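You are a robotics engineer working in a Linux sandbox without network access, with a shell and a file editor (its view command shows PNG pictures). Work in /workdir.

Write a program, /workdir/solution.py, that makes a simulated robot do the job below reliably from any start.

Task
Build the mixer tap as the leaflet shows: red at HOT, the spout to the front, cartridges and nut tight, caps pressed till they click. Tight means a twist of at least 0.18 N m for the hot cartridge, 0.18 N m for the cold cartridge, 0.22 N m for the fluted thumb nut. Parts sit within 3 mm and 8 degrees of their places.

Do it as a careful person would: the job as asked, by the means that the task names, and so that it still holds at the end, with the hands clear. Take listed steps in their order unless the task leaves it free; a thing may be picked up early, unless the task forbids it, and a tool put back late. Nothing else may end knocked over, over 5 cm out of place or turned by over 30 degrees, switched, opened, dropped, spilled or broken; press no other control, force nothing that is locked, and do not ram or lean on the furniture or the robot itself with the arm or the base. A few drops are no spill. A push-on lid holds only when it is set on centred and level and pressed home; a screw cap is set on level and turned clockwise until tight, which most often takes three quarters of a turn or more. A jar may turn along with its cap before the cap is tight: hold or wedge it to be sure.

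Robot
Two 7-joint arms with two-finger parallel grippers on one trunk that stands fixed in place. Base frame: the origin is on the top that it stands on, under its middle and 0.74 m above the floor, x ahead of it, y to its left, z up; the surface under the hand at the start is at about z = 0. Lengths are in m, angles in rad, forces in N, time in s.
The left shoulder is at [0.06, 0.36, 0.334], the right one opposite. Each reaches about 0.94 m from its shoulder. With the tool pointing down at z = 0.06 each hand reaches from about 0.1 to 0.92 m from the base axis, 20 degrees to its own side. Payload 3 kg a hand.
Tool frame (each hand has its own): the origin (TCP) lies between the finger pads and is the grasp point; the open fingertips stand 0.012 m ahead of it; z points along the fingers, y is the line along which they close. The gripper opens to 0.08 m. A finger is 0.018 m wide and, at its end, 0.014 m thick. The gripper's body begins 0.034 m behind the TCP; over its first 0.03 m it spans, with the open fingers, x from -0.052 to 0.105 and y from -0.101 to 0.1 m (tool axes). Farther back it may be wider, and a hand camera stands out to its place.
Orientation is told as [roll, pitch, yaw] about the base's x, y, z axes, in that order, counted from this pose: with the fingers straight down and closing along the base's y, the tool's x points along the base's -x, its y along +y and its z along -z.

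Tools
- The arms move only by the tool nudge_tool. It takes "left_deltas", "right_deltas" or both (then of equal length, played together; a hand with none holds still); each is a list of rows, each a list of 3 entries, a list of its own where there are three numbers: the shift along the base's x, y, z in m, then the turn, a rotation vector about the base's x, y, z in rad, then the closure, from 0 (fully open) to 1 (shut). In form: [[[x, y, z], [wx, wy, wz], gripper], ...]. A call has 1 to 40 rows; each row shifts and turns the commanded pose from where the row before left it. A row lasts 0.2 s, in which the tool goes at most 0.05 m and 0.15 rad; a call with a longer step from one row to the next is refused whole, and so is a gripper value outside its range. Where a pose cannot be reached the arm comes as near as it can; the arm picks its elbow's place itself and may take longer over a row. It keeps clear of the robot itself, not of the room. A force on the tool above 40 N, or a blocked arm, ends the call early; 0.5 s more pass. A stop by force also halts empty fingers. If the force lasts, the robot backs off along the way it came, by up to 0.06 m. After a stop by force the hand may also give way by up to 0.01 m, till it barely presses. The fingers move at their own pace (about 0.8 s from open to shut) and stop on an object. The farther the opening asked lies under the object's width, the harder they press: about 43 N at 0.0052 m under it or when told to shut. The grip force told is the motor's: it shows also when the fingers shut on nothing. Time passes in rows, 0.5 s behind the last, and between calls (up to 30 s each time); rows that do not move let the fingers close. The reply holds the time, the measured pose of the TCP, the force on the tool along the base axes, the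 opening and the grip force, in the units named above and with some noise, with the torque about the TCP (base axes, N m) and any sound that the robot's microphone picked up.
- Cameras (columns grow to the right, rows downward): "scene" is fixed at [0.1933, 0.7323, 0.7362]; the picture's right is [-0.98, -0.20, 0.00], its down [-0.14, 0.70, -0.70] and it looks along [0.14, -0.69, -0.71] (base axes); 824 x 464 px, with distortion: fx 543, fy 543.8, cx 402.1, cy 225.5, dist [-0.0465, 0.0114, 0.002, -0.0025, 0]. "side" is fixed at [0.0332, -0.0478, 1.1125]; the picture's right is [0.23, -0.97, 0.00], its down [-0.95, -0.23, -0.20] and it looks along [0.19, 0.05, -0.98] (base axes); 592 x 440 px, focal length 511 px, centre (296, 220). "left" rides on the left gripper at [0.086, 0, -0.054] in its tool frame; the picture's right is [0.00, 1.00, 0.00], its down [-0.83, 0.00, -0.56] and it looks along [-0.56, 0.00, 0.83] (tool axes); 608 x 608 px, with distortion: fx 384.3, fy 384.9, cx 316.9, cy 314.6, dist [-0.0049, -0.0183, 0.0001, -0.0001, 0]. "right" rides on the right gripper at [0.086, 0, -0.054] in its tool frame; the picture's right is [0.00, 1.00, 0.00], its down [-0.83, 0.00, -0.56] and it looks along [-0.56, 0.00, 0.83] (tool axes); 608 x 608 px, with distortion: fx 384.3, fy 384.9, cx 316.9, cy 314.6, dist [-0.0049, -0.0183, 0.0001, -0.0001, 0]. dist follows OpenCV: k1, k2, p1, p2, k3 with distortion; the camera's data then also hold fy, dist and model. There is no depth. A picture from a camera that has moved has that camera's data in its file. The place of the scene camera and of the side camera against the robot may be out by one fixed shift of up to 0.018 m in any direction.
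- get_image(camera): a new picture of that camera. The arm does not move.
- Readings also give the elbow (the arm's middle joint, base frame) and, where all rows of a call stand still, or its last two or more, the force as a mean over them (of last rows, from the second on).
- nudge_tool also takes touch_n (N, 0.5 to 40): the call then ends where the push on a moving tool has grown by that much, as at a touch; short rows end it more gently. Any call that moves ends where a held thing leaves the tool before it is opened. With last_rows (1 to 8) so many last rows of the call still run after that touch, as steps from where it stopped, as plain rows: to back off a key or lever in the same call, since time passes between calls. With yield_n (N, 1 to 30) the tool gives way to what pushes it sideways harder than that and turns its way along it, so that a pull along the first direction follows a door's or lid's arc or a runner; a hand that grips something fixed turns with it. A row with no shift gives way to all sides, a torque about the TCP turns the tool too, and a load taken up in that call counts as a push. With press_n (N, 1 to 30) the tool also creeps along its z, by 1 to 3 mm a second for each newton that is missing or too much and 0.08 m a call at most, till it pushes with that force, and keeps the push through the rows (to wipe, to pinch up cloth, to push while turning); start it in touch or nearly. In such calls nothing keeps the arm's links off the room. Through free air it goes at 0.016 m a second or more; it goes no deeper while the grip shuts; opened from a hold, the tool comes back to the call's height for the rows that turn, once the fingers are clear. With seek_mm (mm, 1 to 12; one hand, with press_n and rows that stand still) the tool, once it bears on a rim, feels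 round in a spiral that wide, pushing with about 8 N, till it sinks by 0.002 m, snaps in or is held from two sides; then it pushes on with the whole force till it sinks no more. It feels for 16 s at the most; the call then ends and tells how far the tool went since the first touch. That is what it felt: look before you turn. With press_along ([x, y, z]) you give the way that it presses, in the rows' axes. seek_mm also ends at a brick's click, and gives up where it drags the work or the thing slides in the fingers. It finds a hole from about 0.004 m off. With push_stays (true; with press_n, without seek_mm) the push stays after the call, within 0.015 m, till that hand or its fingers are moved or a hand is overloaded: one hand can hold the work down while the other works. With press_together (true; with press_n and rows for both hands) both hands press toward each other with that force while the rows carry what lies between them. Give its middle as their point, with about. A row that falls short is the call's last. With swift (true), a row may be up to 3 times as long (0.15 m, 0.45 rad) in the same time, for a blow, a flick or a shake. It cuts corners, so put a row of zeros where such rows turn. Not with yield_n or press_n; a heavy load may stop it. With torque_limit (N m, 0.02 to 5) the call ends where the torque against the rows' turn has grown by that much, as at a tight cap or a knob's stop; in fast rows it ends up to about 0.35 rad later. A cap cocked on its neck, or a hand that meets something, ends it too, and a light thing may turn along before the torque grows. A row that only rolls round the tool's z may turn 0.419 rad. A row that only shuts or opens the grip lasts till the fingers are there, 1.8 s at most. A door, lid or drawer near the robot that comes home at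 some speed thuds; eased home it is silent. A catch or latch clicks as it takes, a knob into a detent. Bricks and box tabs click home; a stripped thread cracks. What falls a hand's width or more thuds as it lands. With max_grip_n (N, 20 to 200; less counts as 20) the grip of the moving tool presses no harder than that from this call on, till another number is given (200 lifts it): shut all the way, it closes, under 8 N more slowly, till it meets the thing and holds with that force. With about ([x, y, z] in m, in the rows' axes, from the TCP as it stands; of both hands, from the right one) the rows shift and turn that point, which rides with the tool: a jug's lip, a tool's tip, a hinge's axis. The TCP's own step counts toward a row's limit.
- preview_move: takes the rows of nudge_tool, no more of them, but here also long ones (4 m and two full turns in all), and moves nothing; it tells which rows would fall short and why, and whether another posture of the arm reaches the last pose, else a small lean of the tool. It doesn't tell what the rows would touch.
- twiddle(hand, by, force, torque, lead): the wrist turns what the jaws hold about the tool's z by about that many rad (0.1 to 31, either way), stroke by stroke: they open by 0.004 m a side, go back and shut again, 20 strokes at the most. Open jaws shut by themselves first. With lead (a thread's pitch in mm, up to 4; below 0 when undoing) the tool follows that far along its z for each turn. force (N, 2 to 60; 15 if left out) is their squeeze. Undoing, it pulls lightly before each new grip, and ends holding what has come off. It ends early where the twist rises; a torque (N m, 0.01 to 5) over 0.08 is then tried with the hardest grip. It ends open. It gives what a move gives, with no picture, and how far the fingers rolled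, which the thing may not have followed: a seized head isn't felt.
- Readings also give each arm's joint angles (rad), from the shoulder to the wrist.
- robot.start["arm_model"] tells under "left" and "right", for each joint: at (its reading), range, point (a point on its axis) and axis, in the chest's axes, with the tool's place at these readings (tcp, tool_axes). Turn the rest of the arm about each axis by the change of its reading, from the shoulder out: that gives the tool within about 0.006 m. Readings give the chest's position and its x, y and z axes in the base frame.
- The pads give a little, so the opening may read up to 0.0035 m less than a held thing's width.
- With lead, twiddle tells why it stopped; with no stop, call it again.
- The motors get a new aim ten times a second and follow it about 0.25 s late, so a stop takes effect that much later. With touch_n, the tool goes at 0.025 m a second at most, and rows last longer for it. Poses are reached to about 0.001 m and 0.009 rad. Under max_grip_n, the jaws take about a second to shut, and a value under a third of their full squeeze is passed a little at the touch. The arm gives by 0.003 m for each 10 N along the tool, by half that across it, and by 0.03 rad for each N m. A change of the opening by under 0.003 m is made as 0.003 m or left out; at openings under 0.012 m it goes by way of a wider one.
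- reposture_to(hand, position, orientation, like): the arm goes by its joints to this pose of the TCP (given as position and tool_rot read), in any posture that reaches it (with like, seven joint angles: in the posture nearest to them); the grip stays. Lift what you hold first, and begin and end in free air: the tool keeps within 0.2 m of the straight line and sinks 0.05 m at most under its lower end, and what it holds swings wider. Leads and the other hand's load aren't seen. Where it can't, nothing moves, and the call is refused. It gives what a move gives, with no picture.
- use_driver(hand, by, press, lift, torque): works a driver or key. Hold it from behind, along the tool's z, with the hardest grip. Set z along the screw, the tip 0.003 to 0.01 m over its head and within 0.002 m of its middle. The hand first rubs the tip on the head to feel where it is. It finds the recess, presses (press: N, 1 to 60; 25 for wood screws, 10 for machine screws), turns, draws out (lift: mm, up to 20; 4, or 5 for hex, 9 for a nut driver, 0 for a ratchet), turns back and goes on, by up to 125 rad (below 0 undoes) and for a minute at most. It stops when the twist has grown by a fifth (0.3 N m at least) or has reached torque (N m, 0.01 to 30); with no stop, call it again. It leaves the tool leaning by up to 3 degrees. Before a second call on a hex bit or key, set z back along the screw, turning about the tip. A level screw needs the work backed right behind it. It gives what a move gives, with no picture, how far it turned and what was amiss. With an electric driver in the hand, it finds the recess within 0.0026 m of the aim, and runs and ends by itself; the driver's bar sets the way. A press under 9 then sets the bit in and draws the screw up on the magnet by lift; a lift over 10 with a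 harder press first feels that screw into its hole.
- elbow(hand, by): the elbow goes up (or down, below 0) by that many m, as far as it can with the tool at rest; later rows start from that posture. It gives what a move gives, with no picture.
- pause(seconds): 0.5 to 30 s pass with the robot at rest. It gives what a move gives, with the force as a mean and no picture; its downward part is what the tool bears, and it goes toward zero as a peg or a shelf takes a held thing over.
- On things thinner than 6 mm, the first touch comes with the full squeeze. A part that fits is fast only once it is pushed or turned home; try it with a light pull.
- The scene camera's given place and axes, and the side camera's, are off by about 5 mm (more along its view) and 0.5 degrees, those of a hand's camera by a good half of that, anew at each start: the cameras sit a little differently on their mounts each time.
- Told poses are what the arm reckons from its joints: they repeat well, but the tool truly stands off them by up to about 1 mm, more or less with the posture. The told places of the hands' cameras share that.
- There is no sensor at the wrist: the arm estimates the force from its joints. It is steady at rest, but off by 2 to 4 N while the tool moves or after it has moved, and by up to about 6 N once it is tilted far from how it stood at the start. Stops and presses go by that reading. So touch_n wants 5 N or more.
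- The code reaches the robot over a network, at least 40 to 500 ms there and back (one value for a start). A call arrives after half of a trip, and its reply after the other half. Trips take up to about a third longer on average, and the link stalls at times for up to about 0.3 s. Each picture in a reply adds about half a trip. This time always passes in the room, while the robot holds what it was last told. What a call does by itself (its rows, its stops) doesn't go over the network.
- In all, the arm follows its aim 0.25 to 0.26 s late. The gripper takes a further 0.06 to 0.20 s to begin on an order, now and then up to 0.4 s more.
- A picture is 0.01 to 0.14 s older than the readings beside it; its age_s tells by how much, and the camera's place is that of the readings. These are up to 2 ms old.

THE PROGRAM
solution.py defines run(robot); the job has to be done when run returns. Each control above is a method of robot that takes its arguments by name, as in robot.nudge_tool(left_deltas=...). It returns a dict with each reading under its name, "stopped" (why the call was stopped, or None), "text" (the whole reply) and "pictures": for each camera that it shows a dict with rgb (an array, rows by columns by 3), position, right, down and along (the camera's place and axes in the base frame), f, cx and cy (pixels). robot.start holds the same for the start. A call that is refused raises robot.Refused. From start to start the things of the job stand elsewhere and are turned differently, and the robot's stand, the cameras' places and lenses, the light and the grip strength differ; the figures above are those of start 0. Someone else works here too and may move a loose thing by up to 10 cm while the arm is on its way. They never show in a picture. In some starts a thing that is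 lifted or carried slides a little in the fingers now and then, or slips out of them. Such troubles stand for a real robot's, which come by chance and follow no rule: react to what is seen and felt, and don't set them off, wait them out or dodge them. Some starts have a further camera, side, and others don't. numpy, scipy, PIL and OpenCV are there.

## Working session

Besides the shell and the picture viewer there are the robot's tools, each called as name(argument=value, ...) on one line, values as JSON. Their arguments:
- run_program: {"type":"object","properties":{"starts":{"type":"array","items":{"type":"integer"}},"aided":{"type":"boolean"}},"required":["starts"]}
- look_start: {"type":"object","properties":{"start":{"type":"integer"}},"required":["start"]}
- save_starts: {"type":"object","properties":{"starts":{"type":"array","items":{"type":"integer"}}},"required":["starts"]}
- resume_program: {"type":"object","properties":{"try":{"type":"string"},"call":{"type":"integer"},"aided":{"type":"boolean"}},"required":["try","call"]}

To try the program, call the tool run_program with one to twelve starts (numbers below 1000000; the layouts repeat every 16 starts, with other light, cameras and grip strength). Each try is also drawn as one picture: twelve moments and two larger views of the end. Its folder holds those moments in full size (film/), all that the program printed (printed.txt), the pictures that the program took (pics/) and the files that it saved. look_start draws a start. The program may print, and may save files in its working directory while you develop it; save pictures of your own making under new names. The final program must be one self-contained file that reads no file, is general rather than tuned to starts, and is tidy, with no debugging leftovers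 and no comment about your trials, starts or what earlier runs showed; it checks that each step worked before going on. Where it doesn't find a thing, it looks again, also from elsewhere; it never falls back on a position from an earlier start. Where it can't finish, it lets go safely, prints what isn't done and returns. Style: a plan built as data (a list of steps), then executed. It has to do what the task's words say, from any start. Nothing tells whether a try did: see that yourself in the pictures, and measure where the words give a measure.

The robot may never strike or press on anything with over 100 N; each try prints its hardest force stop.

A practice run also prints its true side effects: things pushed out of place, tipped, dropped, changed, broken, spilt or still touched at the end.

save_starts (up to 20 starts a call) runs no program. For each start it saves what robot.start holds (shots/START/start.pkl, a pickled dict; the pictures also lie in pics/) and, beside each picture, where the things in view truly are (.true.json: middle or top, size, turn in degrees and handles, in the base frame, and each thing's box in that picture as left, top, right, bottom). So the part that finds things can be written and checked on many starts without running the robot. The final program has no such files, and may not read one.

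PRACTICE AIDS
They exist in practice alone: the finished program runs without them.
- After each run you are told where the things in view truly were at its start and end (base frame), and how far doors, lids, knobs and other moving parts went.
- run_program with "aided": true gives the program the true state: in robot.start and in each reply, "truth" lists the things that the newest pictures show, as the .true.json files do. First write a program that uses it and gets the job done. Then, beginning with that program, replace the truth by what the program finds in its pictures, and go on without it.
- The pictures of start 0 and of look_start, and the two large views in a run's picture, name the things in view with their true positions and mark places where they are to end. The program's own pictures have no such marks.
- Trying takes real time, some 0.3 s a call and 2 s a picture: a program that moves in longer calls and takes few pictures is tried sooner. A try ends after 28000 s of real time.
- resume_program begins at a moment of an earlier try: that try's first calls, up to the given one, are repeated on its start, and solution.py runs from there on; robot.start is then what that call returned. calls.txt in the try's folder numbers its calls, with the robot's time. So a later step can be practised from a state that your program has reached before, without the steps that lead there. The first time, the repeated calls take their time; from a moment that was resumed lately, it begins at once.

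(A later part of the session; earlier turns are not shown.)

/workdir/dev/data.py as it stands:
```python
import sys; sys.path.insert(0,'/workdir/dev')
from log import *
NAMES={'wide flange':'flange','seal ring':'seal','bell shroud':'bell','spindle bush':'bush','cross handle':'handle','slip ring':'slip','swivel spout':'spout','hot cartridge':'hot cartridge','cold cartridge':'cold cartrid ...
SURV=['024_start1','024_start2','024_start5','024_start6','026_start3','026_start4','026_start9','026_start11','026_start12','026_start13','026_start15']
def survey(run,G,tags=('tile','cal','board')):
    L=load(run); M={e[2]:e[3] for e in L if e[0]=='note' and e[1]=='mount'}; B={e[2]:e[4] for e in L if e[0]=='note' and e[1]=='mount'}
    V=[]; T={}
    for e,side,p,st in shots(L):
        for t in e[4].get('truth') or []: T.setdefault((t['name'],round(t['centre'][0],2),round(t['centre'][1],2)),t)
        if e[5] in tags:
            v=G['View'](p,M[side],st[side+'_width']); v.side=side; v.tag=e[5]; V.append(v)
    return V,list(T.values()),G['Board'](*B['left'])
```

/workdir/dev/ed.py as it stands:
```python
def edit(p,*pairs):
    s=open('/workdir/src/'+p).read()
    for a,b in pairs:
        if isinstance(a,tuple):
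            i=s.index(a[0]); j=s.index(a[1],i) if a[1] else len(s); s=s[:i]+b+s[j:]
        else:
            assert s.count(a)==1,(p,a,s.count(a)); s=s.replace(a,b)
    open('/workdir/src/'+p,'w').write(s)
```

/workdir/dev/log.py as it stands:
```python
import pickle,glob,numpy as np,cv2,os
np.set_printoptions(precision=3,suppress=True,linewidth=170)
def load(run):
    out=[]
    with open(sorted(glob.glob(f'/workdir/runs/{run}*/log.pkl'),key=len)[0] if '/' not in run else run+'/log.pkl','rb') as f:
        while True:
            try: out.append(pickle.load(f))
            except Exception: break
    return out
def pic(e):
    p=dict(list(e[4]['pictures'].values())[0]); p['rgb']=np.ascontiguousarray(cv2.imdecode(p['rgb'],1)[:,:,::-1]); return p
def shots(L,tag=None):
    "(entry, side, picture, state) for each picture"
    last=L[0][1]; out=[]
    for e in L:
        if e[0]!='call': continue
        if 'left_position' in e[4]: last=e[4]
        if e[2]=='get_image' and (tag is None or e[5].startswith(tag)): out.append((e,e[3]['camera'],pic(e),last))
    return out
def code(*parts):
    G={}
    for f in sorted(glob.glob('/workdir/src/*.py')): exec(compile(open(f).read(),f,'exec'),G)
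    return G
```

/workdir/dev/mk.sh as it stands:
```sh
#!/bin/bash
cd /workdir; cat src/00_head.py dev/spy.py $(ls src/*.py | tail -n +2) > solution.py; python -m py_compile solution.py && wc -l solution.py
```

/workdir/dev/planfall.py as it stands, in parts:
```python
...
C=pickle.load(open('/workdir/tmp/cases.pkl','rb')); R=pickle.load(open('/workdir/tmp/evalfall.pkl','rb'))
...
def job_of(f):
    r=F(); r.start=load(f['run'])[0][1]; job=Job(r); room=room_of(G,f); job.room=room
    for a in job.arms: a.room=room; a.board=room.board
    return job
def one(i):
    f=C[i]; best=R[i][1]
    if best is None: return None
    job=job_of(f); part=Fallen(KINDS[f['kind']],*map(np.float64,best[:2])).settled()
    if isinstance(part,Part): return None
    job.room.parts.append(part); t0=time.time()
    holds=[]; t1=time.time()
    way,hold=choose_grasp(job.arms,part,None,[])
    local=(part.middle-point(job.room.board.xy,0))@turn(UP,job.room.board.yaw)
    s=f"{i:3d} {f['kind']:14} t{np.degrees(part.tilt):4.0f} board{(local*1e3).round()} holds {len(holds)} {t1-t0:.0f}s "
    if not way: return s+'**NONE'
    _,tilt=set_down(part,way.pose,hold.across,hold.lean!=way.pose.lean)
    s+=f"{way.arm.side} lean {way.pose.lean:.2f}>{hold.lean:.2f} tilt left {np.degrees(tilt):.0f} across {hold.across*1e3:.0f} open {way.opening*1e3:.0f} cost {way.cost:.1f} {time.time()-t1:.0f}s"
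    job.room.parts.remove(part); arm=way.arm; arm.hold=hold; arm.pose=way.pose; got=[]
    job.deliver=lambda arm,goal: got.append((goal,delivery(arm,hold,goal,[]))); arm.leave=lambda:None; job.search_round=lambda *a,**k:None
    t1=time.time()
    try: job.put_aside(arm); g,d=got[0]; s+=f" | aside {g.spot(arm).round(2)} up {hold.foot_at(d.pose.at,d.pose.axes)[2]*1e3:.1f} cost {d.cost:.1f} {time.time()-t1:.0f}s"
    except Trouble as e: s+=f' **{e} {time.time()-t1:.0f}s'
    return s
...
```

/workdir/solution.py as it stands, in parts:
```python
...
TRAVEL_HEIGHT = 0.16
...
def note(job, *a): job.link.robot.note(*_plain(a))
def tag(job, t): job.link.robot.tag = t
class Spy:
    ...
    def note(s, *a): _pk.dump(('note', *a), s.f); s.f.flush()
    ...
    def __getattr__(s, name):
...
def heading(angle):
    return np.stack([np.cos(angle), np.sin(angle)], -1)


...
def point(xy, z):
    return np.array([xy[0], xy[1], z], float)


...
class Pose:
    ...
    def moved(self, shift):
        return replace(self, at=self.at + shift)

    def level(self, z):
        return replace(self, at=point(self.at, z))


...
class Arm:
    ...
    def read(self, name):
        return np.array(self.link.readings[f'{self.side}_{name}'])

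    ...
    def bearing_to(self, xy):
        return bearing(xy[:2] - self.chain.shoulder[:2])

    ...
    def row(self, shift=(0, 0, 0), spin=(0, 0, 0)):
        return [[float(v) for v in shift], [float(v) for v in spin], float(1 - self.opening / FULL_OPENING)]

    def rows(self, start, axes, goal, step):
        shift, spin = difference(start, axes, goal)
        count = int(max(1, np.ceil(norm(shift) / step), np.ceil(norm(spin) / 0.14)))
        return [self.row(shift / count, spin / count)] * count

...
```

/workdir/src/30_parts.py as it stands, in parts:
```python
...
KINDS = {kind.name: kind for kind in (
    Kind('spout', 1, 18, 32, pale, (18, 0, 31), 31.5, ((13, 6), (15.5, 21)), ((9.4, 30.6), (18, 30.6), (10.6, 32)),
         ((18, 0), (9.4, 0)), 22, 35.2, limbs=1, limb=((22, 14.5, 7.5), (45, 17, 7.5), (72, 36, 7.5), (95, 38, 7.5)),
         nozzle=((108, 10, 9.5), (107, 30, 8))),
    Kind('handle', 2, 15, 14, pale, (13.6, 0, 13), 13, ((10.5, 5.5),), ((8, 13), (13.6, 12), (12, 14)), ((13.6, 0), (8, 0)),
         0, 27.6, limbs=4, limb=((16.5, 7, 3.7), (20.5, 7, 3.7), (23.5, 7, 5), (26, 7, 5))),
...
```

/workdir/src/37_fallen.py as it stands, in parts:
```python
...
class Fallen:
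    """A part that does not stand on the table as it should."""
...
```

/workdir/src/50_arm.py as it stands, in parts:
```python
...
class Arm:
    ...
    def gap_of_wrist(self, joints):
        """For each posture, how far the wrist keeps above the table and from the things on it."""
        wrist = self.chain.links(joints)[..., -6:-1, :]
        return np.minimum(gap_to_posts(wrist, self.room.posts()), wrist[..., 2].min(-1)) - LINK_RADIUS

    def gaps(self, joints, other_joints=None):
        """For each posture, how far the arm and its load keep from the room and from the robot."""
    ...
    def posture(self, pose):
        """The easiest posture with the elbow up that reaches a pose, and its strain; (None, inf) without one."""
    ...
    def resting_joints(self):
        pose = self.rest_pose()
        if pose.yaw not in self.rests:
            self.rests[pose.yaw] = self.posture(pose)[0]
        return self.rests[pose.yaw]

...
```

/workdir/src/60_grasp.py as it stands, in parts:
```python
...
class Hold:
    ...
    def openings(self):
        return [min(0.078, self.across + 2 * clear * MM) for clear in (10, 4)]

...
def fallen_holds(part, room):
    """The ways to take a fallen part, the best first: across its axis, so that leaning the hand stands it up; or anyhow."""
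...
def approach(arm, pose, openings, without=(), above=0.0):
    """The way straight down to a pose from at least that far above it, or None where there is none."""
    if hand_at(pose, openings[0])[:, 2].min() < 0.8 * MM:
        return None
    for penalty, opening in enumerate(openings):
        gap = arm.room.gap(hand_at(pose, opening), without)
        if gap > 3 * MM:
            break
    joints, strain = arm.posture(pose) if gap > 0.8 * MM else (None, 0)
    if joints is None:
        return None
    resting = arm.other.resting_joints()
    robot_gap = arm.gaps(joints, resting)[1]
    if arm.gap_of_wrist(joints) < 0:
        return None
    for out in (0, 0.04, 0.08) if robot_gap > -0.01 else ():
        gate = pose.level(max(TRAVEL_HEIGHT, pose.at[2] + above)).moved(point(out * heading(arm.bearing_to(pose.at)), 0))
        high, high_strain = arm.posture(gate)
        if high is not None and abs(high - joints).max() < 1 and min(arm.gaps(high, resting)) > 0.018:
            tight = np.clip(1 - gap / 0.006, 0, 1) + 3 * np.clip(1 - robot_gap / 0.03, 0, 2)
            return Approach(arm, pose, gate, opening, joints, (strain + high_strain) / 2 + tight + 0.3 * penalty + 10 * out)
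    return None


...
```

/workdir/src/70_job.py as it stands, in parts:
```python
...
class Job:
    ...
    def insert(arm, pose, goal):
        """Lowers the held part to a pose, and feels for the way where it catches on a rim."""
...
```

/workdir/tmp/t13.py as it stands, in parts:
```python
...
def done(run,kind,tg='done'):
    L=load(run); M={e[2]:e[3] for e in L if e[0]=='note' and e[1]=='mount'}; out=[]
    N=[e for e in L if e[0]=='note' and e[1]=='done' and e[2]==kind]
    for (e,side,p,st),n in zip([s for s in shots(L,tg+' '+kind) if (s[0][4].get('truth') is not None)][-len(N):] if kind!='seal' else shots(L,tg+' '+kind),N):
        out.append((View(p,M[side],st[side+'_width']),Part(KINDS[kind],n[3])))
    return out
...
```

```bash
cd /workdir; cat > tmp/t20.py <<'E'
import sys; sys.path.insert(0,'/workdir/dev')
from planfall import *
for i in (98,):
    f=C[i]; job=job_of(f); part=Fallen(KINDS[f['kind']],*map(np.float64,R[i][1][:2])); room=job.room; room.parts.append(part)
    print(room.shoulders)
    n=0
    for c,pose,hold in fallen_holds(part,room):
        n+=1
        if n<10 or n%10==0:
          for arm in job.arms:
            j,s=arm.posture(pose)
            print(round(c,1),arm.side,round(pose.yaw,2),pose.lean,round(s,1),None if j is None else (arm.gaps(j,arm.other.resting_joints()),arm.gap_of_wrist(j)),approach(arm,pose,hold.openings()) is not None)
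E
python tmp/t20.py | sed 's/np.float64//g' | cut -c1-150
```

```text
[array([0.06 , 0.36 , 0.334]), array([ 0.06 , -0.36 ,  0.334])]
1.6 left 1.05 0.0 2.1 (((0.001021149562534386), (-0.052558973333520664)), (0.12319138028260834)) False
1.6 right 1.05 0.0 inf None False
1.6 left 2.09 0.0 0.0 (((0.0010035812038780706), (-0.0004870741201444054)), (0.12318325239430061)) False
1.6 right 2.09 0.0 inf None False
1.6 left 4.19 0.0 0.0 (((0.001003852556083637), (-0.0009399053624375223)), (0.12318881257484196)) False
1.6 right 4.19 0.0 inf None False
1.6 left 5.24 0.0 0.0 (((0.0010039877056142697), (-0.0011574668191728435)), (0.12318402421145846)) False
1.6 right 5.24 0.0 inf None False
2.3 left 1.05 -0.2 2.3 (((0.001582687999708829), (-0.0008130242097970988)), (0.12419120259392347)) False
2.3 right 1.05 -0.2 inf None False
2.3 left 1.05 0.2 1.1 (((0.0016225750719558313), (-0.04469426893497512)), (0.11947718900008311)) False
2.3 right 1.05 0.2 inf None False
2.3 left 2.09 -0.2 0.0 (((0.0016091938096713318), (-0.0120514480212316)), (0.12717936956510018)) False
2.3 right 2.09 -0.2 3.7 (((0.0016068127281157057), (0.001710803408728201)), (0.12717172067584853)) False
2.3 left 2.09 0.2 0.1 (((0.001610533479164504), (-0.0011570872359741025)), (0.1065005104473046)) False
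2.3 right 2.09 0.2 inf None False
2.3 left 4.19 -0.2 0.2 (((0.0016095043176157509), (0.009534208397667158)), (0.11947657247215754)) False
2.3 right 4.19 -0.2 inf None False
2.3 left 4.19 0.2 0.1 (((0.0016117173363939287), (-0.022771537582453268)), (0.12421322267947413)) False
2.3 right 4.19 0.2 inf None False
7.3 left 1.57 0.0 0.4 (((0.0009992677907833397), (0.00023950057347865705)), (0.12317673883624858)) False
7.3 right 1.57 0.0 inf None False
7.7 left 3.67 0.0 0.0 (((-0.003597454856214882), (-0.004004357306717728)), (0.12356680962136113)) False
7.7 right 3.67 0.0 inf None False
8.0 left 2.36 0.2 0.1 (((0.0016104318597734667), (-0.005721621048223886)), (0.10638431831078063)) False
8.0 right 2.36 0.2 inf None False
```

```bash
cd /workdir; python - <<'E'
import sys; sys.path.insert(0,'dev')
from ed import edit
edit('60_grasp.py',
(('    robot_gap = arm.gaps(joints, resting)[1]','        high, high_strain'),'''    robot_gap = arm.gaps(joints, resting)[1]
    if robot_gap < -0.01 or arm.gap_of_wrist(joints) < 0:
        return None
    for out, behind in ((0, arm), (0.04, arm), (0.04, arm.other), (0.08, arm), (0.08, arm.other)):
        gate = pose.level(max(TRAVEL_HEIGHT, pose.at[2] + above)).moved(point(out * heading(behind.bearing_to(pose.at)), 0))
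'''))
E
export OMP_NUM_THREADS=1; time timeout 570 python dev/planfall.py 98,94,96,25,119,40
cat > dev/inject.py <<'E'


class Butter(Spy):
    "Practice only: opens the jaws for a moment in the middle of some carries."
    P = 0.3; KINDS = None
    def __init__(s, robot):
        super().__init__(robot); s.job = None; s.done = set()
        s.rng = np.random.default_rng(int(abs(robot.start['pictures']['scene']['position'][0]) * 1e7) % 100000)
    def nudge_tool(s, **kw):
        call = Spy.__getattr__(s, 'nudge_tool')
        key = next(k for k in kw if k.endswith('_deltas')); rows = kw[key]; step = len(s.job.room.fitted)
        arm = s.job.arms[0]
        if s.tag.startswith('carry') and arm.hold and len(rows) > 5 and len(kw) == 1 and step not in s.done:
            s.done.add(step)
            if s.rng.random() < s.P and (not s.KINDS or arm.hold.kind.name in s.KINDS):
                k = int(s.rng.integers(1, len(rows) - 2))
                g = max(0.0, 1 - (float(arm.read('width')) + 0.008) / 0.08)
                call(**{key: (rows[:k] + [[r[0], r[1], g] for r in rows[k:k + 3]])[:40]})
                note(s.job, 'drop', arm.hold.kind.name, k, len(rows))
                print('dropped', arm.hold.kind.name, end='; ')
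                return call(**{key: [arm.row()]})
        return call(**kw)


_Job = Job
def Job(robot):
    robot.job = _Job(robot)
    return robot.job
_Spy = Spy
def run(robot, _run=run):
    global Spy
    Spy = lambda r: Butter(r)
    _run(robot)
E
sed -i 's/call = Spy.__getattr__/call = _Spy.__getattr__/' dev/inject.py
bash dev/mk.sh; cat dev/inject.py >> solution.py; python -m py_compile solution.py; cat dev/trouble.py; cat dev/show.py
```

```text
2298 solution.py
import sys; sys.path.insert(0,'/workdir/dev')
from log import *
for run in sys.argv[1:]:
    L=load(run); n=0; print(run)
    for e in L[1:]:
        if e[0] in('call','refused'): n=e[1]
        if e[0]=='note' and e[1]=='trouble': print('  ',n,*e[2:])
        if e[0]=='call' and e[4].get('stopped') and 'passed its limit' in e[4]['stopped']: print('  ',n,'FORCE',e[2],e[5],e[4]['stopped'][:90])
import sys; sys.path.insert(0,'/workdir/dev')
from data import *
def brief(run,a=0,b=10**9,calls=True):
    L=load(run); n=0
    for e in L[1:]:
        if e[0] in('call','refused'): n=e[1]
        if not a<=n<=b: continue
        if e[0]=='note': print('   NOTE',*[np.round(x,4) if isinstance(x,(float,np.ndarray)) else x for x in e[1:]])
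        elif e[0]=='refused': print(n,'REFUSED',e[2],e[4][:150])
        elif calls:
            r=e[4]; kw=e[3]; side=kw.get('hand') or kw.get('camera') or ('left' if 'left_deltas' in kw else 'right')
            extra=[l[:110] for l in r['text'].split('\n') if l.startswith(('stopped','heard','the ','fingers','left hand','right hand'))]
            opts={k:v for k,v in kw.items() if k in('touch_n','press_n','seek_mm')}
            if 'left_position' in r: print(n,f"{r['time_s']:.0f}s",e[2][:5],side[0],e[5],opts or '',(np.array(r[side+'_position'])*1000).round(1).tolist(),r[side+'_tool_rot'],'F',r[side+'_force'],'w',r[side+'_width'],r[side+'_grip_force'],*extra)
            else: print(n,e[2],side[0],e[5],*extra)
if __name__=='__main__': brief(sys.argv[1],*map(int,sys.argv[2:]))multiprocessing.pool.RemoteTraceback: 
"""
Traceback (most recent call last):
  File "/workdir/dev/planfall.py", line 23, in one
    _,tilt=set_down(part,way.pose,hold.across,hold.lean!=way.pose.lean)
           ~~~~~~~~^^^^^^^^^^^^^^^^^^^^^^^^^^^^^^^^^^^^^^^^^^^^^^^^^^^^
  File "/workdir/src/60_grasp.py", line 69, in set_down
    for lean in [pose.lean] + righting * list(np.arange(STEEP_LEANS[0], STEEP_LEANS[-1] + 0.01, 0.05)):
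                              ~~~~~~~~~^~~~~~~~~~~~~~~~~~~~~~~~~~~~~~~~~~~~~~~~~~~~~~~~~~~~~~~~~~~~~~~
TypeError: can't multiply sequence by non-int of type 'numpy.bool'
"""

The above exception was the direct cause of the following exception:

Traceback (most recent call last):
  File "/workdir/dev/planfall.py", line 34, in <module>
    for s in P.imap(one,I):
             ~~~~~~^^^^^^^
TypeError: can't multiply sequence by non-int of type 'numpy.bool'

real	0m20.426s
user	0m30.888s
sys	0m8.636s
```

```bash
cd /workdir; sed -i 's/hold.lean!=way.pose.lean)/bool(hold.lean!=way.pose.lean))/' dev/planfall.py; export OMP_NUM_THREADS=1; timeout 570 python dev/planfall.py 98,94,96,25,119,40; bash dev/mk.sh; cat dev/inject.py >> solution.py; echo 'Butter.P = 1; del PLAN[5:]' >> solution.py; python -m py_compile solution.py
```

```text
 98 slip ring      t   0 board[-114. -276.   19.] holds 0 0s left lean -0.20>-0.20 tilt left 0 across 34 open 42 cost 4.0 20s | aside [ 0.12 -0.06] up 0.0 cost 4.5 0s
 94 red cap        t  88 board[ 95. 242.  11.] holds 0 0s left lean 0.20>1.00 tilt left 42 across 22 open 42 cost 1.2 1s | aside [0.42 0.45] up 1.8 cost 0.3 0s
 96 cold cartridge t  90 board[ -69. -105.   12.] holds 0 0s left lean 0.00>0.00 tilt left 90 across 54 open 74 cost 0.0 16s | aside [0.45 0.36] up 0.0 cost 0.0 2s
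 25 bush           t  89 board[-59. -44.   8.] holds 0 0s left lean 0.00>0.00 tilt left 89 across 18 open 38 cost 0.2 5s | aside [ 0.3 -0.2] up 0.0 cost 0.0 1s
119 spout          t  79 board[-86.  26.  21.] holds 0 0s right lean 0.00>0.00 tilt left 79 across 37 open 57 cost 0.1 38s | aside [ 0.21 -0.01] up 0.0 cost 0.0 1s
 40 bush           t  87 board[-17.  99.  31.] holds 0 0s right lean 0.00>0.00 tilt left 87 across 18 open 26 cost 1.1 32s | aside [0.18 0.03] up 0.0 cost 0.6 1s
2298 solution.py
```

run_program(starts=[0,3,5,9], aided=true)

```text
start 0: the program ran to its end; ended at 596 s after 278 calls; force stops 1, the hardest at 59 N; side effects: none; picture: runs/032_start0/film.png
truly, at the start (base frame, m): wide flange middle [0.416, 0.374, 0.005], turned -162.0 degrees; seal ring middle [0.239, 0.346, 0.027], turned -62.0 degrees; bell shroud middle [0.419, 0.202, 0.022], turned -146.0 degrees; spindle bush middle [0.091, 0.0, 0.006], turned 59.0 degrees; cross handle middle [0.122, 0.138, 0.007], turned 32.0 degrees; slip ring middle [0.289, 0.251, 0.027], turned -62.0 degrees; wide flange middle [0.325, -0.433, 0.005], turned 21.0 degrees; seal ring middle [0.17, -0.241, 0.027], turned -76.0 degrees; bell shroud middle [0.27, -0.125, 0.022], turned -177.0 degrees; spindle bush middle [0.291, -0.217, 0.006], turned -59.0 degrees; cross handle middle [0.456, 0.099, 0.007], turned -169.0 degrees; slip ring middle [0.196, -0.346, 0.027], turned -76.0 degrees; swivel spout middle [0.258, 0.068, 0.023], turned -168.0 degrees; hot cartridge middle [0.264, 0.299, 0.034], turned -62.0 degrees; index cap middle [0.46, 0.308, 0.006], turned -88.0 degrees; cold cartridge middle [0.183, -0.293, 0.034], turned -76.0 degrees
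truly, at the end (base frame, m): wide flange middle [0.369, 0.048, 0.029], turned -137.0 degrees; seal ring middle [0.25, 0.2, 0.003], turned -57.0 degrees; bell shroud middle [0.419, 0.202, 0.022], turned -146.0 degrees; spindle bush middle [0.091, 0.0, 0.006], turned 59.0 degrees; cross handle middle [0.122, 0.138, 0.007], turned 32.0 degrees; slip ring middle [0.289, 0.251, 0.027], turned -62.0 degrees; wide flange middle [0.369, -0.108, 0.029], turned 51.0 degrees; seal ring middle [0.17, -0.241, 0.027], turned -76.0 degrees; bell shroud middle [0.27, -0.125, 0.022], turned -177.0 degrees; spindle bush middle [0.291, -0.217, 0.006], turned -59.0 degrees; cross handle middle [0.456, 0.099, 0.007], turned -169.0 degrees; slip ring middle [0.196, -0.346, 0.027], turned -76.0 degrees; swivel spout middle [0.258, 0.068, 0.023], turned -168.0 degrees; hot cartridge middle [0.264, 0.299, 0.034], turned -62.0 degrees; index cap middle [0.46, 0.308, 0.006], turned -88.0 degrees; cold cartridge middle [0.183, -0.293, 0.034], turned -76.0 degrees
dropped flange; While trying to set the flange on the hot seat: the flange slipped out of the left hand.
While trying to set the flange on the hot seat: the jaws did not close on the flange as they should.
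dropped flange; While trying to set the flange on the cold seat: the flange slipped out of the right hand.
dropped seal; While trying to set the seal on the hot seat: the seal slipped out of the left hand.
While trying to set the seal on the hot seat: the jaws did not close on the seal as they should.
While trying to set the seal on the hot seat: the jaws did not close on the seal as they should.
While trying to set the seal on the hot seat: the jaws did not close on the seal as they should.
While trying to set the seal on the hot seat: the jaws did not close on the seal as they should.
While trying to set the seal on the hot seat: the jaws did not close on the seal as they should.
While trying to set the seal on the hot seat: the jaws did not close on the seal as they should.
While trying to set the seal on the hot seat: the jaws did not close on the seal as they should.
Not done from set the seal on the hot seat
real 417 cpu 71

start 3: the program ran to its end; ended at 1733 s after 806 calls; force stops 0; side effects: none; picture: runs/032_start3/film.png
truly, at the start (base frame, m): wide flange middle [0.185, 0.187, 0.005], turned 76.0 degrees; seal ring middle [0.313, 0.402, 0.027], turned -110.0 degrees; bell shroud middle [0.388, 0.514, 0.022], turned -179.0 degrees; spindle bush middle [0.476, 0.382, 0.006], turned -124.0 degrees; cross handle middle [0.071, 0.174, 0.007], turned -68.0 degrees; slip ring middle [0.276, 0.301, 0.027], turned -110.0 degrees; wide flange middle [0.496, -0.331, 0.005], turned -117.0 degrees; seal ring middle [0.144, -0.079, 0.027], turned -106.0 degrees; bell shroud middle [0.487, -0.15, 0.022], turned -134.0 degrees; spindle bush middle [0.17, 0.012, 0.006], turned 124.0 degrees; cross handle middle [0.241, -0.387,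 0.007], turned 109.0 degrees; slip ring middle [0.114, -0.183, 0.027], turned -106.0 degrees; swivel spout middle [0.273, 0.155, 0.023], turned -10.0 degrees; hot cartridge middle [0.294, 0.352, 0.034], turned -110.0 degrees; index cap middle [0.537, 0.289, 0.006], turned -66.0 degrees; cold cartridge middle [0.129, -0.131, 0.034], turned -106.0 degrees
truly, at the end (base frame, m): wide flange middle [0.383, -0.474, 0.026], turned 96.0 degrees; seal ring middle [0.313, 0.402, 0.027], turned -110.0 degrees; bell shroud middle [0.388, 0.514, 0.022], turned -179.0 degrees; spindle bush middle [0.476, 0.382, 0.006], turned -124.0 degrees; cross handle middle [0.071, 0.174, 0.007], turned -68.0 degrees; slip ring middle [0.276, 0.301, 0.027], turned -110.0 degrees; wide flange middle [0.496, -0.331, 0.005], turned -117.0 degrees; seal ring middle [0.144, -0.079, 0.027], turned -106.0 degrees; bell shroud middle [0.487, -0.15, 0.022], turned -134.0 degrees; spindle bush middle [0.17, 0.012, 0.006], turned 124.0 degrees; cross handle middle [0.241, -0.387, 0.007], turned 109.0 degrees; slip ring middle [0.114, -0.183, 0.027], turned -106.0 degrees; swivel spout middle [0.328, -0.248, 0.015], turned 104.0 degrees; hot cartridge middle [0.294, 0.352, 0.034], turned -110.0 degrees; index cap middle [0.537, 0.289, 0.006], turned -66.0 degrees; cold cartridge middle [0.129, -0.131, 0.034], turned -106.0 degrees
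dropped flange; While trying to set the flange on the hot seat: the flange slipped out of the right hand.
While trying to set the flange on the hot seat: the hand met something on its way down to the flange.
While trying to set the flange on the hot seat: the jaws did not close on the flange as they should.
While trying to set the flange on the hot seat: the flange slipped out of the right hand.
While trying to set the flange on the hot seat: no hand can bring the flange to its place.
While trying to set the flange on the hot seat: no hand can bring the flange to its place.
While trying to set the flange on the hot seat: the jaws did not close on the flange as they should.
While trying to set the flange on the hot seat: the hand met something on its way down to the flange.
Not done from set the flange on the hot seat
real 1239 cpu 266

start 5: the program ran to its end; ended at 592 s after 248 calls; force stops 0; side effects: none; picture: runs/032_start5/film.png
truly, at the start (base frame, m): wide flange middle [0.171, 0.204, 0.005], turned 156.0 degrees; seal ring middle [0.177, 0.513, 0.027], turned -80.0 degrees; bell shroud middle [0.61, 0.438, 0.022], turned -27.0 degrees; spindle bush middle [0.184, 0.317, 0.006], turned 105.0 degrees; cross handle middle [0.186, 0.625, 0.007], turned 39.0 degrees; slip ring middle [0.197, 0.407, 0.027], turned -80.0 degrees; wide flange middle [0.517, 0.111, 0.005], turned 136.0 degrees; seal ring middle [0.241, -0.081, 0.027], turned -93.0 degrees; bell shroud middle [0.368, -0.206, 0.022], turned 93.0 degrees; spindle bush middle [0.351, -0.11, 0.006], turned -149.0 degrees; cross handle middle [0.11, -0.024, 0.007], turned -108.0 degrees; slip ring middle [0.235, -0.189, 0.027], turned -93.0 degrees; swivel spout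 middle [0.261, 0.273, 0.023], turned -161.0 degrees; hot cartridge middle [0.187, 0.46, 0.034], turned -80.0 degrees; index cap middle [0.464, 0.431, 0.006], turned 58.0 degrees; cold cartridge middle [0.238, -0.135, 0.034], turned -93.0 degrees
truly, at the end (base frame, m): wide flange middle [0.369, 0.092, 0.029], turned 168.0 degrees; seal ring middle [0.446, 0.379, 0.003], turned -74.0 degrees; bell shroud middle [0.61, 0.438, 0.022], turned -27.0 degrees; spindle bush middle [0.184, 0.317, 0.006], turned 105.0 degrees; cross handle middle [0.186, 0.625, 0.007], turned 39.0 degrees; slip ring middle [0.197, 0.407, 0.027], turned -80.0 degrees; wide flange middle [0.37, 0.248, 0.029], turned 136.0 degrees; seal ring middle [0.241, -0.081, 0.027], turned -93.0 degrees; bell shroud middle [0.368, -0.206, 0.022], turned 93.0 degrees; spindle bush middle [0.351, -0.11, 0.006], turned -149.0 degrees; cross handle middle [0.11, -0.024, 0.007], turned -108.0 degrees; slip ring middle [0.235, -0.189, 0.027], turned -93.0 degrees; swivel spout middle [0.261, 0.273, 0.023], turned -161.0 degrees; hot cartridge middle [0.187, 0.46, 0.034], turned -80.0 degrees; index cap middle [0.464, 0.431, 0.006], turned 58.0 degrees; cold cartridge middle [0.238, -0.135, 0.034], turned -93.0 degrees
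dropped flange; While trying to set the flange on the hot seat: the flange slipped out of the right hand.
dropped flange; While trying to set the flange on the cold seat: the flange slipped out of the left hand.
dropped seal; While trying to set the seal on the hot seat: the seal slipped out of the left hand.
While trying to set the seal on the hot seat: the jaws did not close on the seal as they should.
While trying to set the seal on the hot seat: the seal is not where it was.
While trying to set the seal on the hot seat: the jaws did not close on the seal as they should.
While trying to set the seal on the hot seat: the jaws did not close on the seal as they should.
While trying to set the seal on the hot seat: the jaws did not close on the seal as they should.
While trying to set the seal on the hot seat: the jaws did not close on the seal as they should.
While trying to set the seal on the hot seat: the jaws did not close on the seal as they should.
Not done from set the seal on the hot seat
real 404 cpu 72

start 9: the program ran to its end; ended at 616 s after 273 calls; force stops 0; side effects: none; picture: runs/032_start9/film.png
truly, at the start (base frame, m): wide flange middle [0.38, 0.299, 0.005], turned 111.0 degrees; seal ring middle [0.252, 0.405, 0.027], turned -70.0 degrees; bell shroud middle [0.493, 0.202, 0.022], turned 119.0 degrees; spindle bush middle [0.478, 0.461, 0.006], turned -91.0 degrees; cross handle middle [0.053, 0.215, 0.007], turned -93.0 degrees; slip ring middle [0.289, 0.304, 0.027], turned -70.0 degrees; wide flange middle [0.158, 0.122, 0.005], turned -34.0 degrees; seal ring middle [0.277, -0.206, 0.027], turned -123.0 degrees; bell shroud middle [0.515, -0.243, 0.022], turned 115.0 degrees; spindle bush middle [0.469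, -0.18, 0.006], turned 151.0 degrees; cross handle middle [0.489, -0.032, 0.007], turned -111.0 degrees; slip ring middle [0.218, -0.297, 0.027], turned -123.0 degrees; swivel spout middle [0.257, 0.152, 0.023], turned -7.0 degrees; hot cartridge middle [0.271, 0.355, 0.034], turned -70.0 degrees; index cap middle [0.445, 0.304, 0.006], turned -52.0 degrees; cold cartridge middle [0.248, -0.251, 0.034], turned -123.0 degrees
truly, at the end (base frame, m): wide flange middle [0.369, 0.148, 0.029], turned 98.0 degrees; seal ring middle [0.353, 0.305, 0.003], turned -119.0 degrees; bell shroud middle [0.493, 0.202, 0.022], turned 119.0 degrees; spindle bush middle [0.478, 0.461, 0.006], turned -91.0 degrees; cross handle middle [0.053, 0.215, 0.007], turned -93.0 degrees; slip ring middle [0.289, 0.304, 0.027], turned -70.0 degrees; wide flange middle [0.369, -0.008, 0.029], turned -69.0 degrees; seal ring middle [0.277, -0.206, 0.027], turned -123.0 degrees; bell shroud middle [0.515, -0.243, 0.022], turned 115.0 degrees; spindle bush middle [0.469, -0.18, 0.006], turned 151.0 degrees; cross handle middle [0.489, -0.032, 0.007], turned -111.0 degrees; slip ring middle [0.218, -0.297, 0.027], turned -123.0 degrees; swivel spout middle [0.257, 0.152, 0.023], turned -7.0 degrees; hot cartridge middle [0.271, 0.355, 0.034], turned -70.0 degrees; index cap middle [0.445, 0.304, 0.006], turned -52.0 degrees; cold cartridge middle [0.248, -0.251, 0.034], turned -123.0 degrees
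dropped flange; While trying to set the flange on the hot seat: the flange slipped out of the right hand.
While trying to set the flange on the cold seat: the flange is not where it was.
dropped flange; While trying to set the flange on the cold seat: the flange slipped out of the right hand.
dropped seal; While trying to set the seal on the hot seat: the seal slipped out of the left hand.
While trying to set the seal on the hot seat: the jaws did not close on the seal as they should.
While trying to set the seal on the hot seat: the jaws did not close on the seal as they should.
While trying to set the seal on the hot seat: the jaws did not close on the seal as they should.
While trying to set the seal on the hot seat: the jaws did not close on the seal as they should.
While trying to set the seal on the hot seat: the jaws did not close on the seal as they should.
While trying to set the seal on the hot seat: the jaws did not close on the seal as they should.
While trying to set the seal on the hot seat: the jaws did not close on the seal as they should.
Not done from set the seal on the hot seat
real 427 cpu 81
```

```bash
cd /workdir; python dev/trouble.py 032_start0 032_start3 032_start5 032_start9 | cut -c1-170; python dev/show.py 032_start0 165 205 | cut -c1-260
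```

```text
032_start0
   60 set the flange on the hot seat the flange slipped out of the left hand
   82 set the flange on the hot seat the jaws did not close on the flange as they should
   115 set the flange on the cold seat the flange slipped out of the right hand
   156 set the seal on the hot seat the seal slipped out of the left hand
   179 set the seal on the hot seat the jaws did not close on the seal as they should
   195 set the seal on the hot seat the jaws did not close on the seal as they should
   211 set the seal on the hot seat the jaws did not close on the seal as they should
   227 set the seal on the hot seat the jaws did not close on the seal as they should
   243 set the seal on the hot seat the jaws did not close on the seal as they should
   259 set the seal on the hot seat the jaws did not close on the seal as they should
   274 FORCE nudge_tool pre seal stopped in row 1 (right hand): the force on the tool passed its limit at 59 N (the reading
   275 set the seal on the hot seat the jaws did not close on the seal as they should
032_start3
   56 set the flange on the hot seat the flange slipped out of the right hand
   77 set the flange on the hot seat the hand met something on its way down to the flange
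   99 set the flange on the hot seat the jaws did not close on the flange as they should
   149 set the flange on the hot seat the flange slipped out of the right hand
   332 set the flange on the hot seat no hand can bring the flange to its place
   501 set the flange on the hot seat no hand can bring the flange to its place
   562 set the flange on the hot seat the jaws did not close on the flange as they should
   803 set the flange on the hot seat the hand met something on its way down to the flange
032_start5
   55 set the flange on the hot seat the flange slipped out of the right hand
   96 set the flange on the cold seat the flange slipped out of the left hand
   138 set the seal on the hot seat the seal slipped out of the left hand
   161 set the seal on the hot seat the jaws did not close on the seal as they should
   173 set the seal on the hot seat the seal is not where it was
   189 set the seal on the hot seat the jaws did not close on the seal as they should
   203 set the seal on the hot seat the jaws did not close on the seal as they should
   217 set the seal on the hot seat the jaws did not close on the seal as they should
   231 set the seal on the hot seat the jaws did not close on the seal as they should
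   245 set the seal on the hot seat the jaws did not close on the seal as they should
032_start9
   56 set the flange on the hot seat the flange slipped out of the right hand
   91 set the flange on the cold seat the flange is not where it was
   109 set the flange on the cold seat the flange slipped out of the right hand
   152 set the seal on the hot seat the seal slipped out of the left hand
   175 set the seal on the hot seat the jaws did not close on the seal as they should
   191 set the seal on the hot seat the jaws did not close on the seal as they should
   207 set the seal on the hot seat the jaws did not close on the seal as they should
   223 set the seal on the hot seat the jaws did not close on the seal as they should
   239 set the seal on the hot seat the jaws did not close on the seal as they should
   255 set the seal on the hot seat the jaws did not close on the seal as they should
   270 set the seal on the hot seat the jaws did not close on the seal as they should
165 get_image l tile
166 357s repos l tile  [276.3, 209.6, 130.1] [-0.002, 0.501, 0.396] F [-0.3, -1.1, -0.1] w 0.0 31.7
167 get_image l tile
168 360s repos l tile  [243.3, 170.4, 130.0] [0.002, 0.506, -1.806] F [1.0, 2.7, 0.6] w 0.0 32.0
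169 get_image l tile
   NOTE sift seal 1.1798 0.9921 [0.25  0.199 0.001] 0.0 [ 0.25   0.199 -0.002] [[ 0.996  0.093  0.   ]
 [-0.093  0.996  0.   ]
 [ 0.     0.     1.   ]]
   NOTE plan seal right {'at': array([0.25 , 0.199, 0.014]), 'yaw': np.float64(-5.067304152411687), 'lean': 0} 0.0504 0.0082 False
170 367s repos l tile  [426.5, 461.1, 653.6] [-0.003, -0.002, 0.267] F [1.1, 0.0, -0.3] w 0.0 31.9
171 368s nudge r tile  [395.1, -539.3, 653.7] [0.002, 0.002, -0.488] F [-0.5, 0.6, -1.7] w 0.0501 0.0
172 372s repos r tile  [249.4, 198.7, 159.9] [-0.004, 0.0, 1.218] F [-1.6, 0.0, -1.0] w 0.0501 0.0
173 preview_move r tile
174 376s nudge r tile {'touch_n': 8} [249.9, 198.6, 68.9] [-0.004, 0.0, 1.217] F [-1.8, 0.5, -0.4] w 0.0501 0.0
175 get_image r pre seal
   NOTE pre seal [0.25  0.199 0.   ] -0.0931 [0.249 0.199 0.   ] -0.0931 0.3099 0.939
176 378s nudge r pre seal  [249.2, 198.6, 43.5] [-0.004, 0.0, 1.217] F [-2.0, 0.9, -0.5] w 0.0501 0.1
177 380s nudge r pre seal {'touch_n': 6} [249.3, 198.9, 13.5] [-0.004, 0.0, 1.217] F [-1.9, 0.5, -1.4] w 0.0501 0.1
178 383s nudge r pre seal  [249.3, 198.8, 13.4] [-0.004, 0.0, 1.217] F [-2.1, 0.5, -1.7] w 0.0135 20.3
179 384s nudge r pre seal  [249.3, 198.8, 13.4] [-0.004, 0.0, 1.217] F [-2.2, 0.4, -1.7] w 0.0504 0.1
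   NOTE trouble set the seal on the hot seat the jaws did not close on the seal as they should
   NOTE step set the seal on the hot seat
180 386s nudge r pre seal  [248.9, 198.3, 68.7] [-0.004, 0.0, 1.217] F [-1.3, -0.8, -1.4] w 0.0504 0.0
181 387s nudge r pre seal  [249.7, 198.4, 159.8] [-0.004, -0.002, 1.217] F [-2.1, -0.2, -1.1] w 0.0504 0.1
182 391s repos r tile  [394.7, -539.4, 654.2] [0.004, -0.002, -0.492] F [-1.2, 0.9, -0.8] w 0.0504 0.1
183 394s repos l tile  [263.8, 197.3, 269.3] [-0.003, 0.499, -0.103] F [1.4, 1.2, 0.4] w 0.0 31.8
184 get_image l tile
185 396s repos l tile  [254.6, 179.0, 209.5] [0.0, 0.501, -1.311] F [1.2, 0.2, 0.0] w 0.0 31.9
186 get_image l tile
   NOTE plan seal right {'at': array([0.251, 0.199, 0.014]), 'yaw': np.float64(-5.497787143782138), 'lean': 0} 0.0504 0.0001 False
187 401s repos l tile  [426.5, 460.8, 653.6] [-0.002, 0.0, 0.27] F [-0.2, 0.1, -1.1] w 0.0 31.9
188 405s repos r tile  [249.8, 199.2, 159.9] [-0.002, 0.002, 0.782] F [-1.0, 0.2, -1.3] w 0.0504 0.1
189 preview_move r tile
190 409s nudge r tile {'touch_n': 8} [250.4, 198.7, 69.2] [0.0, 0.002, 0.782] F [-1.7, 0.7, -1.6] w 0.0504 0.1
191 get_image r pre seal
   NOTE pre seal [0.251 0.199 0.   ] 0.0 [0.25  0.199 0.   ] 0.0 0.3033 0.9399
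192 411s nudge r pre seal  [249.7, 198.9, 43.8] [0.0, 0.002, 0.782] F [-1.2, 1.6, -0.8] w 0.0504 0.1
193 413s nudge r pre seal {'touch_n': 6} [249.5, 199.1, 14.0] [0.0, 0.002, 0.782] F [-1.4, 1.6, -1.3] w 0.0504 0.0
194 416s nudge r pre seal  [249.4, 199.0, 13.6] [0.0, 0.002, 0.782] F [-1.5, 1.6, -1.2] w 0.0135 19.8
195 418s nudge r pre seal  [249.4, 199.0, 13.5] [0.0, 0.002, 0.782] F [-1.4, 1.7, -1.1] w 0.0504 0.1
   NOTE trouble set the seal on the hot seat the jaws did not close on the seal as they should
   NOTE step set the seal on the hot seat
196 419s nudge r pre seal  [249.3, 198.8, 68.0] [0.0, 0.002, 0.782] F [-1.8, 1.1, -0.8] w 0.0504 0.0
197 420s nudge r pre seal  [250.6, 198.6, 159.9] [0.0, 0.002, 0.782] F [-1.9, 0.1, -1.7] w 0.0504 0.0
198 424s repos r tile  [394.8, -539.4, 653.9] [0.0, -0.005, -0.492] F [-2.1, -0.1, -1.1] w 0.0504 0.0
199 427s repos l tile  [263.7, 197.8, 269.9] [-0.002, 0.5, -0.107] F [1.2, 0.7, 0.8] w 0.0 31.7
200 get_image l tile
201 429s repos l tile  [254.7, 179.2, 209.9] [0.0, 0.502, -1.305] F [1.1, 1.7, 1.7] w 0.0 31.4
202 get_image l tile
   NOTE plan seal right {'at': array([0.251, 0.199, 0.014]), 'yaw': np.float64(-2.6179938779914944), 'lean': 0} 0.0504 0.0004 False
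203 434s repos l tile  [426.3, 460.8, 653.9] [0.001, 0.004, 0.269] F [0.5, 1.4, -0.8] w 0.0 31.4
204 438s repos r tile  [250.9, 199.3, 160.1] [0.002, 0.002, -2.616] F [-1.2, -0.7, -1.0] w 0.0504 0.0
205 preview_move r tile
```

```bash
cd /workdir; python dev/show.py 032_start0 147 157 | cut -c1-220; python dev/show.py 032_start0 270 278 | cut -c1-220; ls runs/032_start0/ runs/032_start0/pics | head -20; python dev/show.py 030_start0 0 2000 | grep -n "seal" | sed -n 3,22p | cut -c1-200
```

```text
147 314s repos l done flange  [239.8, 348.0, 160.5] [-0.003, 0.801, 0.737] F [1.6, 0.2, -1.7] w 0.0387 0.1
148 preview_move l done flange
149 317s nudge l done flange {'touch_n': 8} [240.0, 348.0, 93.8] [-0.002, 0.801, 0.733] F [1.2, -0.1, 0.2] w 0.0387 0.2
150 get_image l pre seal
   NOTE pre seal [0.238 0.346 0.024] 2.042 [0.239 0.346 0.024] 2.042 0.3541 0.96
151 319s nudge l pre seal  [240.3, 347.7, 69.0] [-0.004, 0.803, 0.733] F [1.7, -0.4, 0.3] w 0.0387 0.0
152 321s nudge l pre seal {'touch_n': 6} [241.4, 347.9, 39.2] [-0.004, 0.801, 0.733] F [-0.1, -0.5, 1.2] w 0.0387 0.0
153 323s nudge l pre seal  [241.2, 347.9, 39.1] [-0.004, 0.801, 0.733] F [-0.3, -0.2, 0.4] w 0.0285 21.4
154 preview_move l carry seal
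155 328s nudge l carry seal  [255.9, 177.5, 42.9] [0.002, 0.805, 0.936] F [-0.1, 0.6, -0.5] w 0.0363 0.1
   NOTE drop seal 14 31
156 331s nudge l carry seal  [255.8, 177.7, 42.8] [0.002, 0.805, 0.936] F [-0.1, 0.6, -0.5] w 0.0 32.1
   NOTE trouble set the seal on the hot seat the seal slipped out of the left hand
   NOTE step set the seal on the hot seat
157 333s nudge l carry seal  [255.4, 178.0, 160.0] [-0.002, 0.799, 0.937] F [1.0, -1.5, -1.9] w 0.0 31.7
270 580s nudge r tile {'touch_n': 8} [251.4, 198.2, 70.6] [-0.002, 0.196, -1.836] F [-1.7, 0.3, -0.5] w 0.0504 0.0
271 get_image r pre seal
   NOTE pre seal [0.251 0.198 0.   ] 0.0 [0.25  0.198 0.   ] 0.0 0.3703 0.6856
272 581s nudge r pre seal  [250.0, 197.7, 44.9] [-0.002, 0.194, -1.834] F [-1.9, 0.1, -0.9] w 0.0504 0.0
273 584s nudge r pre seal {'touch_n': 6} [249.9, 197.8, 16.0] [-0.002, 0.193, -1.836] F [-2.6, 0.2, -1.5] w 0.0504 0.0
274 587s nudge r pre seal  [250.2, 198.3, 16.4] [0.002, 0.201, -1.834] F [-1.9, -0.3, 3.3] w 0.0 14.7 stopped in row 1 (right hand): the force on the tool passed its limit at 59 N (the readings are from after the
275 588s nudge r pre seal  [250.1, 199.0, 16.6] [0.002, 0.199, -1.834] F [-1.3, 0.6, -0.5] w 0.0507 0.1
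   NOTE trouble set the seal on the hot seat the jaws did not close on the seal as they should
276 590s nudge r pre seal  [249.4, 198.2, 70.5] [0.002, 0.199, -1.834] F [-1.9, 0.2, -2.1] w 0.0507 0.0
277 591s nudge r pre seal  [250.4, 198.0, 160.9] [0.002, 0.201, -1.834] F [-1.6, 0.9, -2.2] w 0.0507 0.1
278 596s repos r pre seal  [395.4, -539.6, 654.0] [-0.002, 0.0, -0.49] F [-1.9, 1.0, -1.1] w 0.0507 0.1
runs/032_start0/:
calls.txt
film
film.png
log.pkl
pics
printed.txt
solution.py

runs/032_start0/pics:
000_left.json
000_left.png
000_right.json
000_right.png
000_scene.json
000_scene.png
000_side.json
000_side.png
003_left.json
003_left.png
102:87 get_image r pre seal
103:   NOTE pre seal [0.238 0.346 0.024] 2.042 [0.238 0.347 0.024] 2.042 0.4331 0.96
104:88 180s nudge r pre seal  [238.5, 346.8, 69.2] [-0.002, 0.499, -0.576] F [-3.2, -0.1, -2.6] w 0.0501 0.1
105:89 183s nudge r pre seal {'touch_n': 6} [238.0, 346.9, 38.5] [-0.002, 0.499, -0.576] F [-1.9, 1.0, -2.5] w 0.0501 0.0
106:90 184s nudge r pre seal  [238.1, 346.9, 38.8] [-0.002, 0.499, -0.578] F [-2.0, 1.1, -2.4] w 0.0294 5.4
107:91 preview_move r carry seal
108:92 191s nudge r carry seal  [368.8, 48.1, 70.7] [0.002, 0.499, 1.931] F [-1.6, 0.4, -0.2] w 0.0294 4.9
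109:93 193s nudge r insert seal {'touch_n': 6} [369.0, 48.6, 60.9] [0.002, 0.501, 1.929] F [-1.3, -0.1, 2.7] w 0.0294 5.0
110:   NOTE in seal 0.0461 0.046
111:94 194s nudge r insert seal  [368.9, 48.5, 60.6] [0.002, 0.501, 1.931] F [-1.0, 0.2, 0.3] w 0.0384 0.0
112:95 196s nudge r insert seal  [368.8, 48.1, 100.9] [0.002, 0.499, 1.931] F [-1.2, -0.3, -0.2] w 0.0384 0.1
113:96 get_image r done seal
114:97 197s nudge r done seal  [368.7, 48.8, 115.7] [0.002, 0.499, 1.931] F [-1.7, -0.7, -0.8] w 0.0384 0.1
115:98 198s nudge r done seal  [368.5, 47.9, 159.7] [0.002, 0.499, 1.931] F [-1.4, -0.1, 0.4] w 0.0384 0.1
116:   NOTE done seal [0.369 0.048 0.046] 4.5478
117:   NOTE step set the seal on the cold seat
118:   NOTE plan seal right {'at': array([ 0.173, -0.24 ,  0.039]), 'yaw': np.float64(0.7853981633974483), 'lean': 0.8} 0.0504 0.126 False
119:99 204s nudge r done seal  [368.3, 48.3, 160.2] [0.002, 0.501, 1.931] F [-1.4, 0.1, 0.9] w 0.0504 0.0
120:100 206s repos r done seal  [172.8, -240.2, 159.8] [-0.002, 0.799, 0.783] F [0.6, 0.8, -0.4] w 0.0504 0.1
121:101 preview_move r done seal
```

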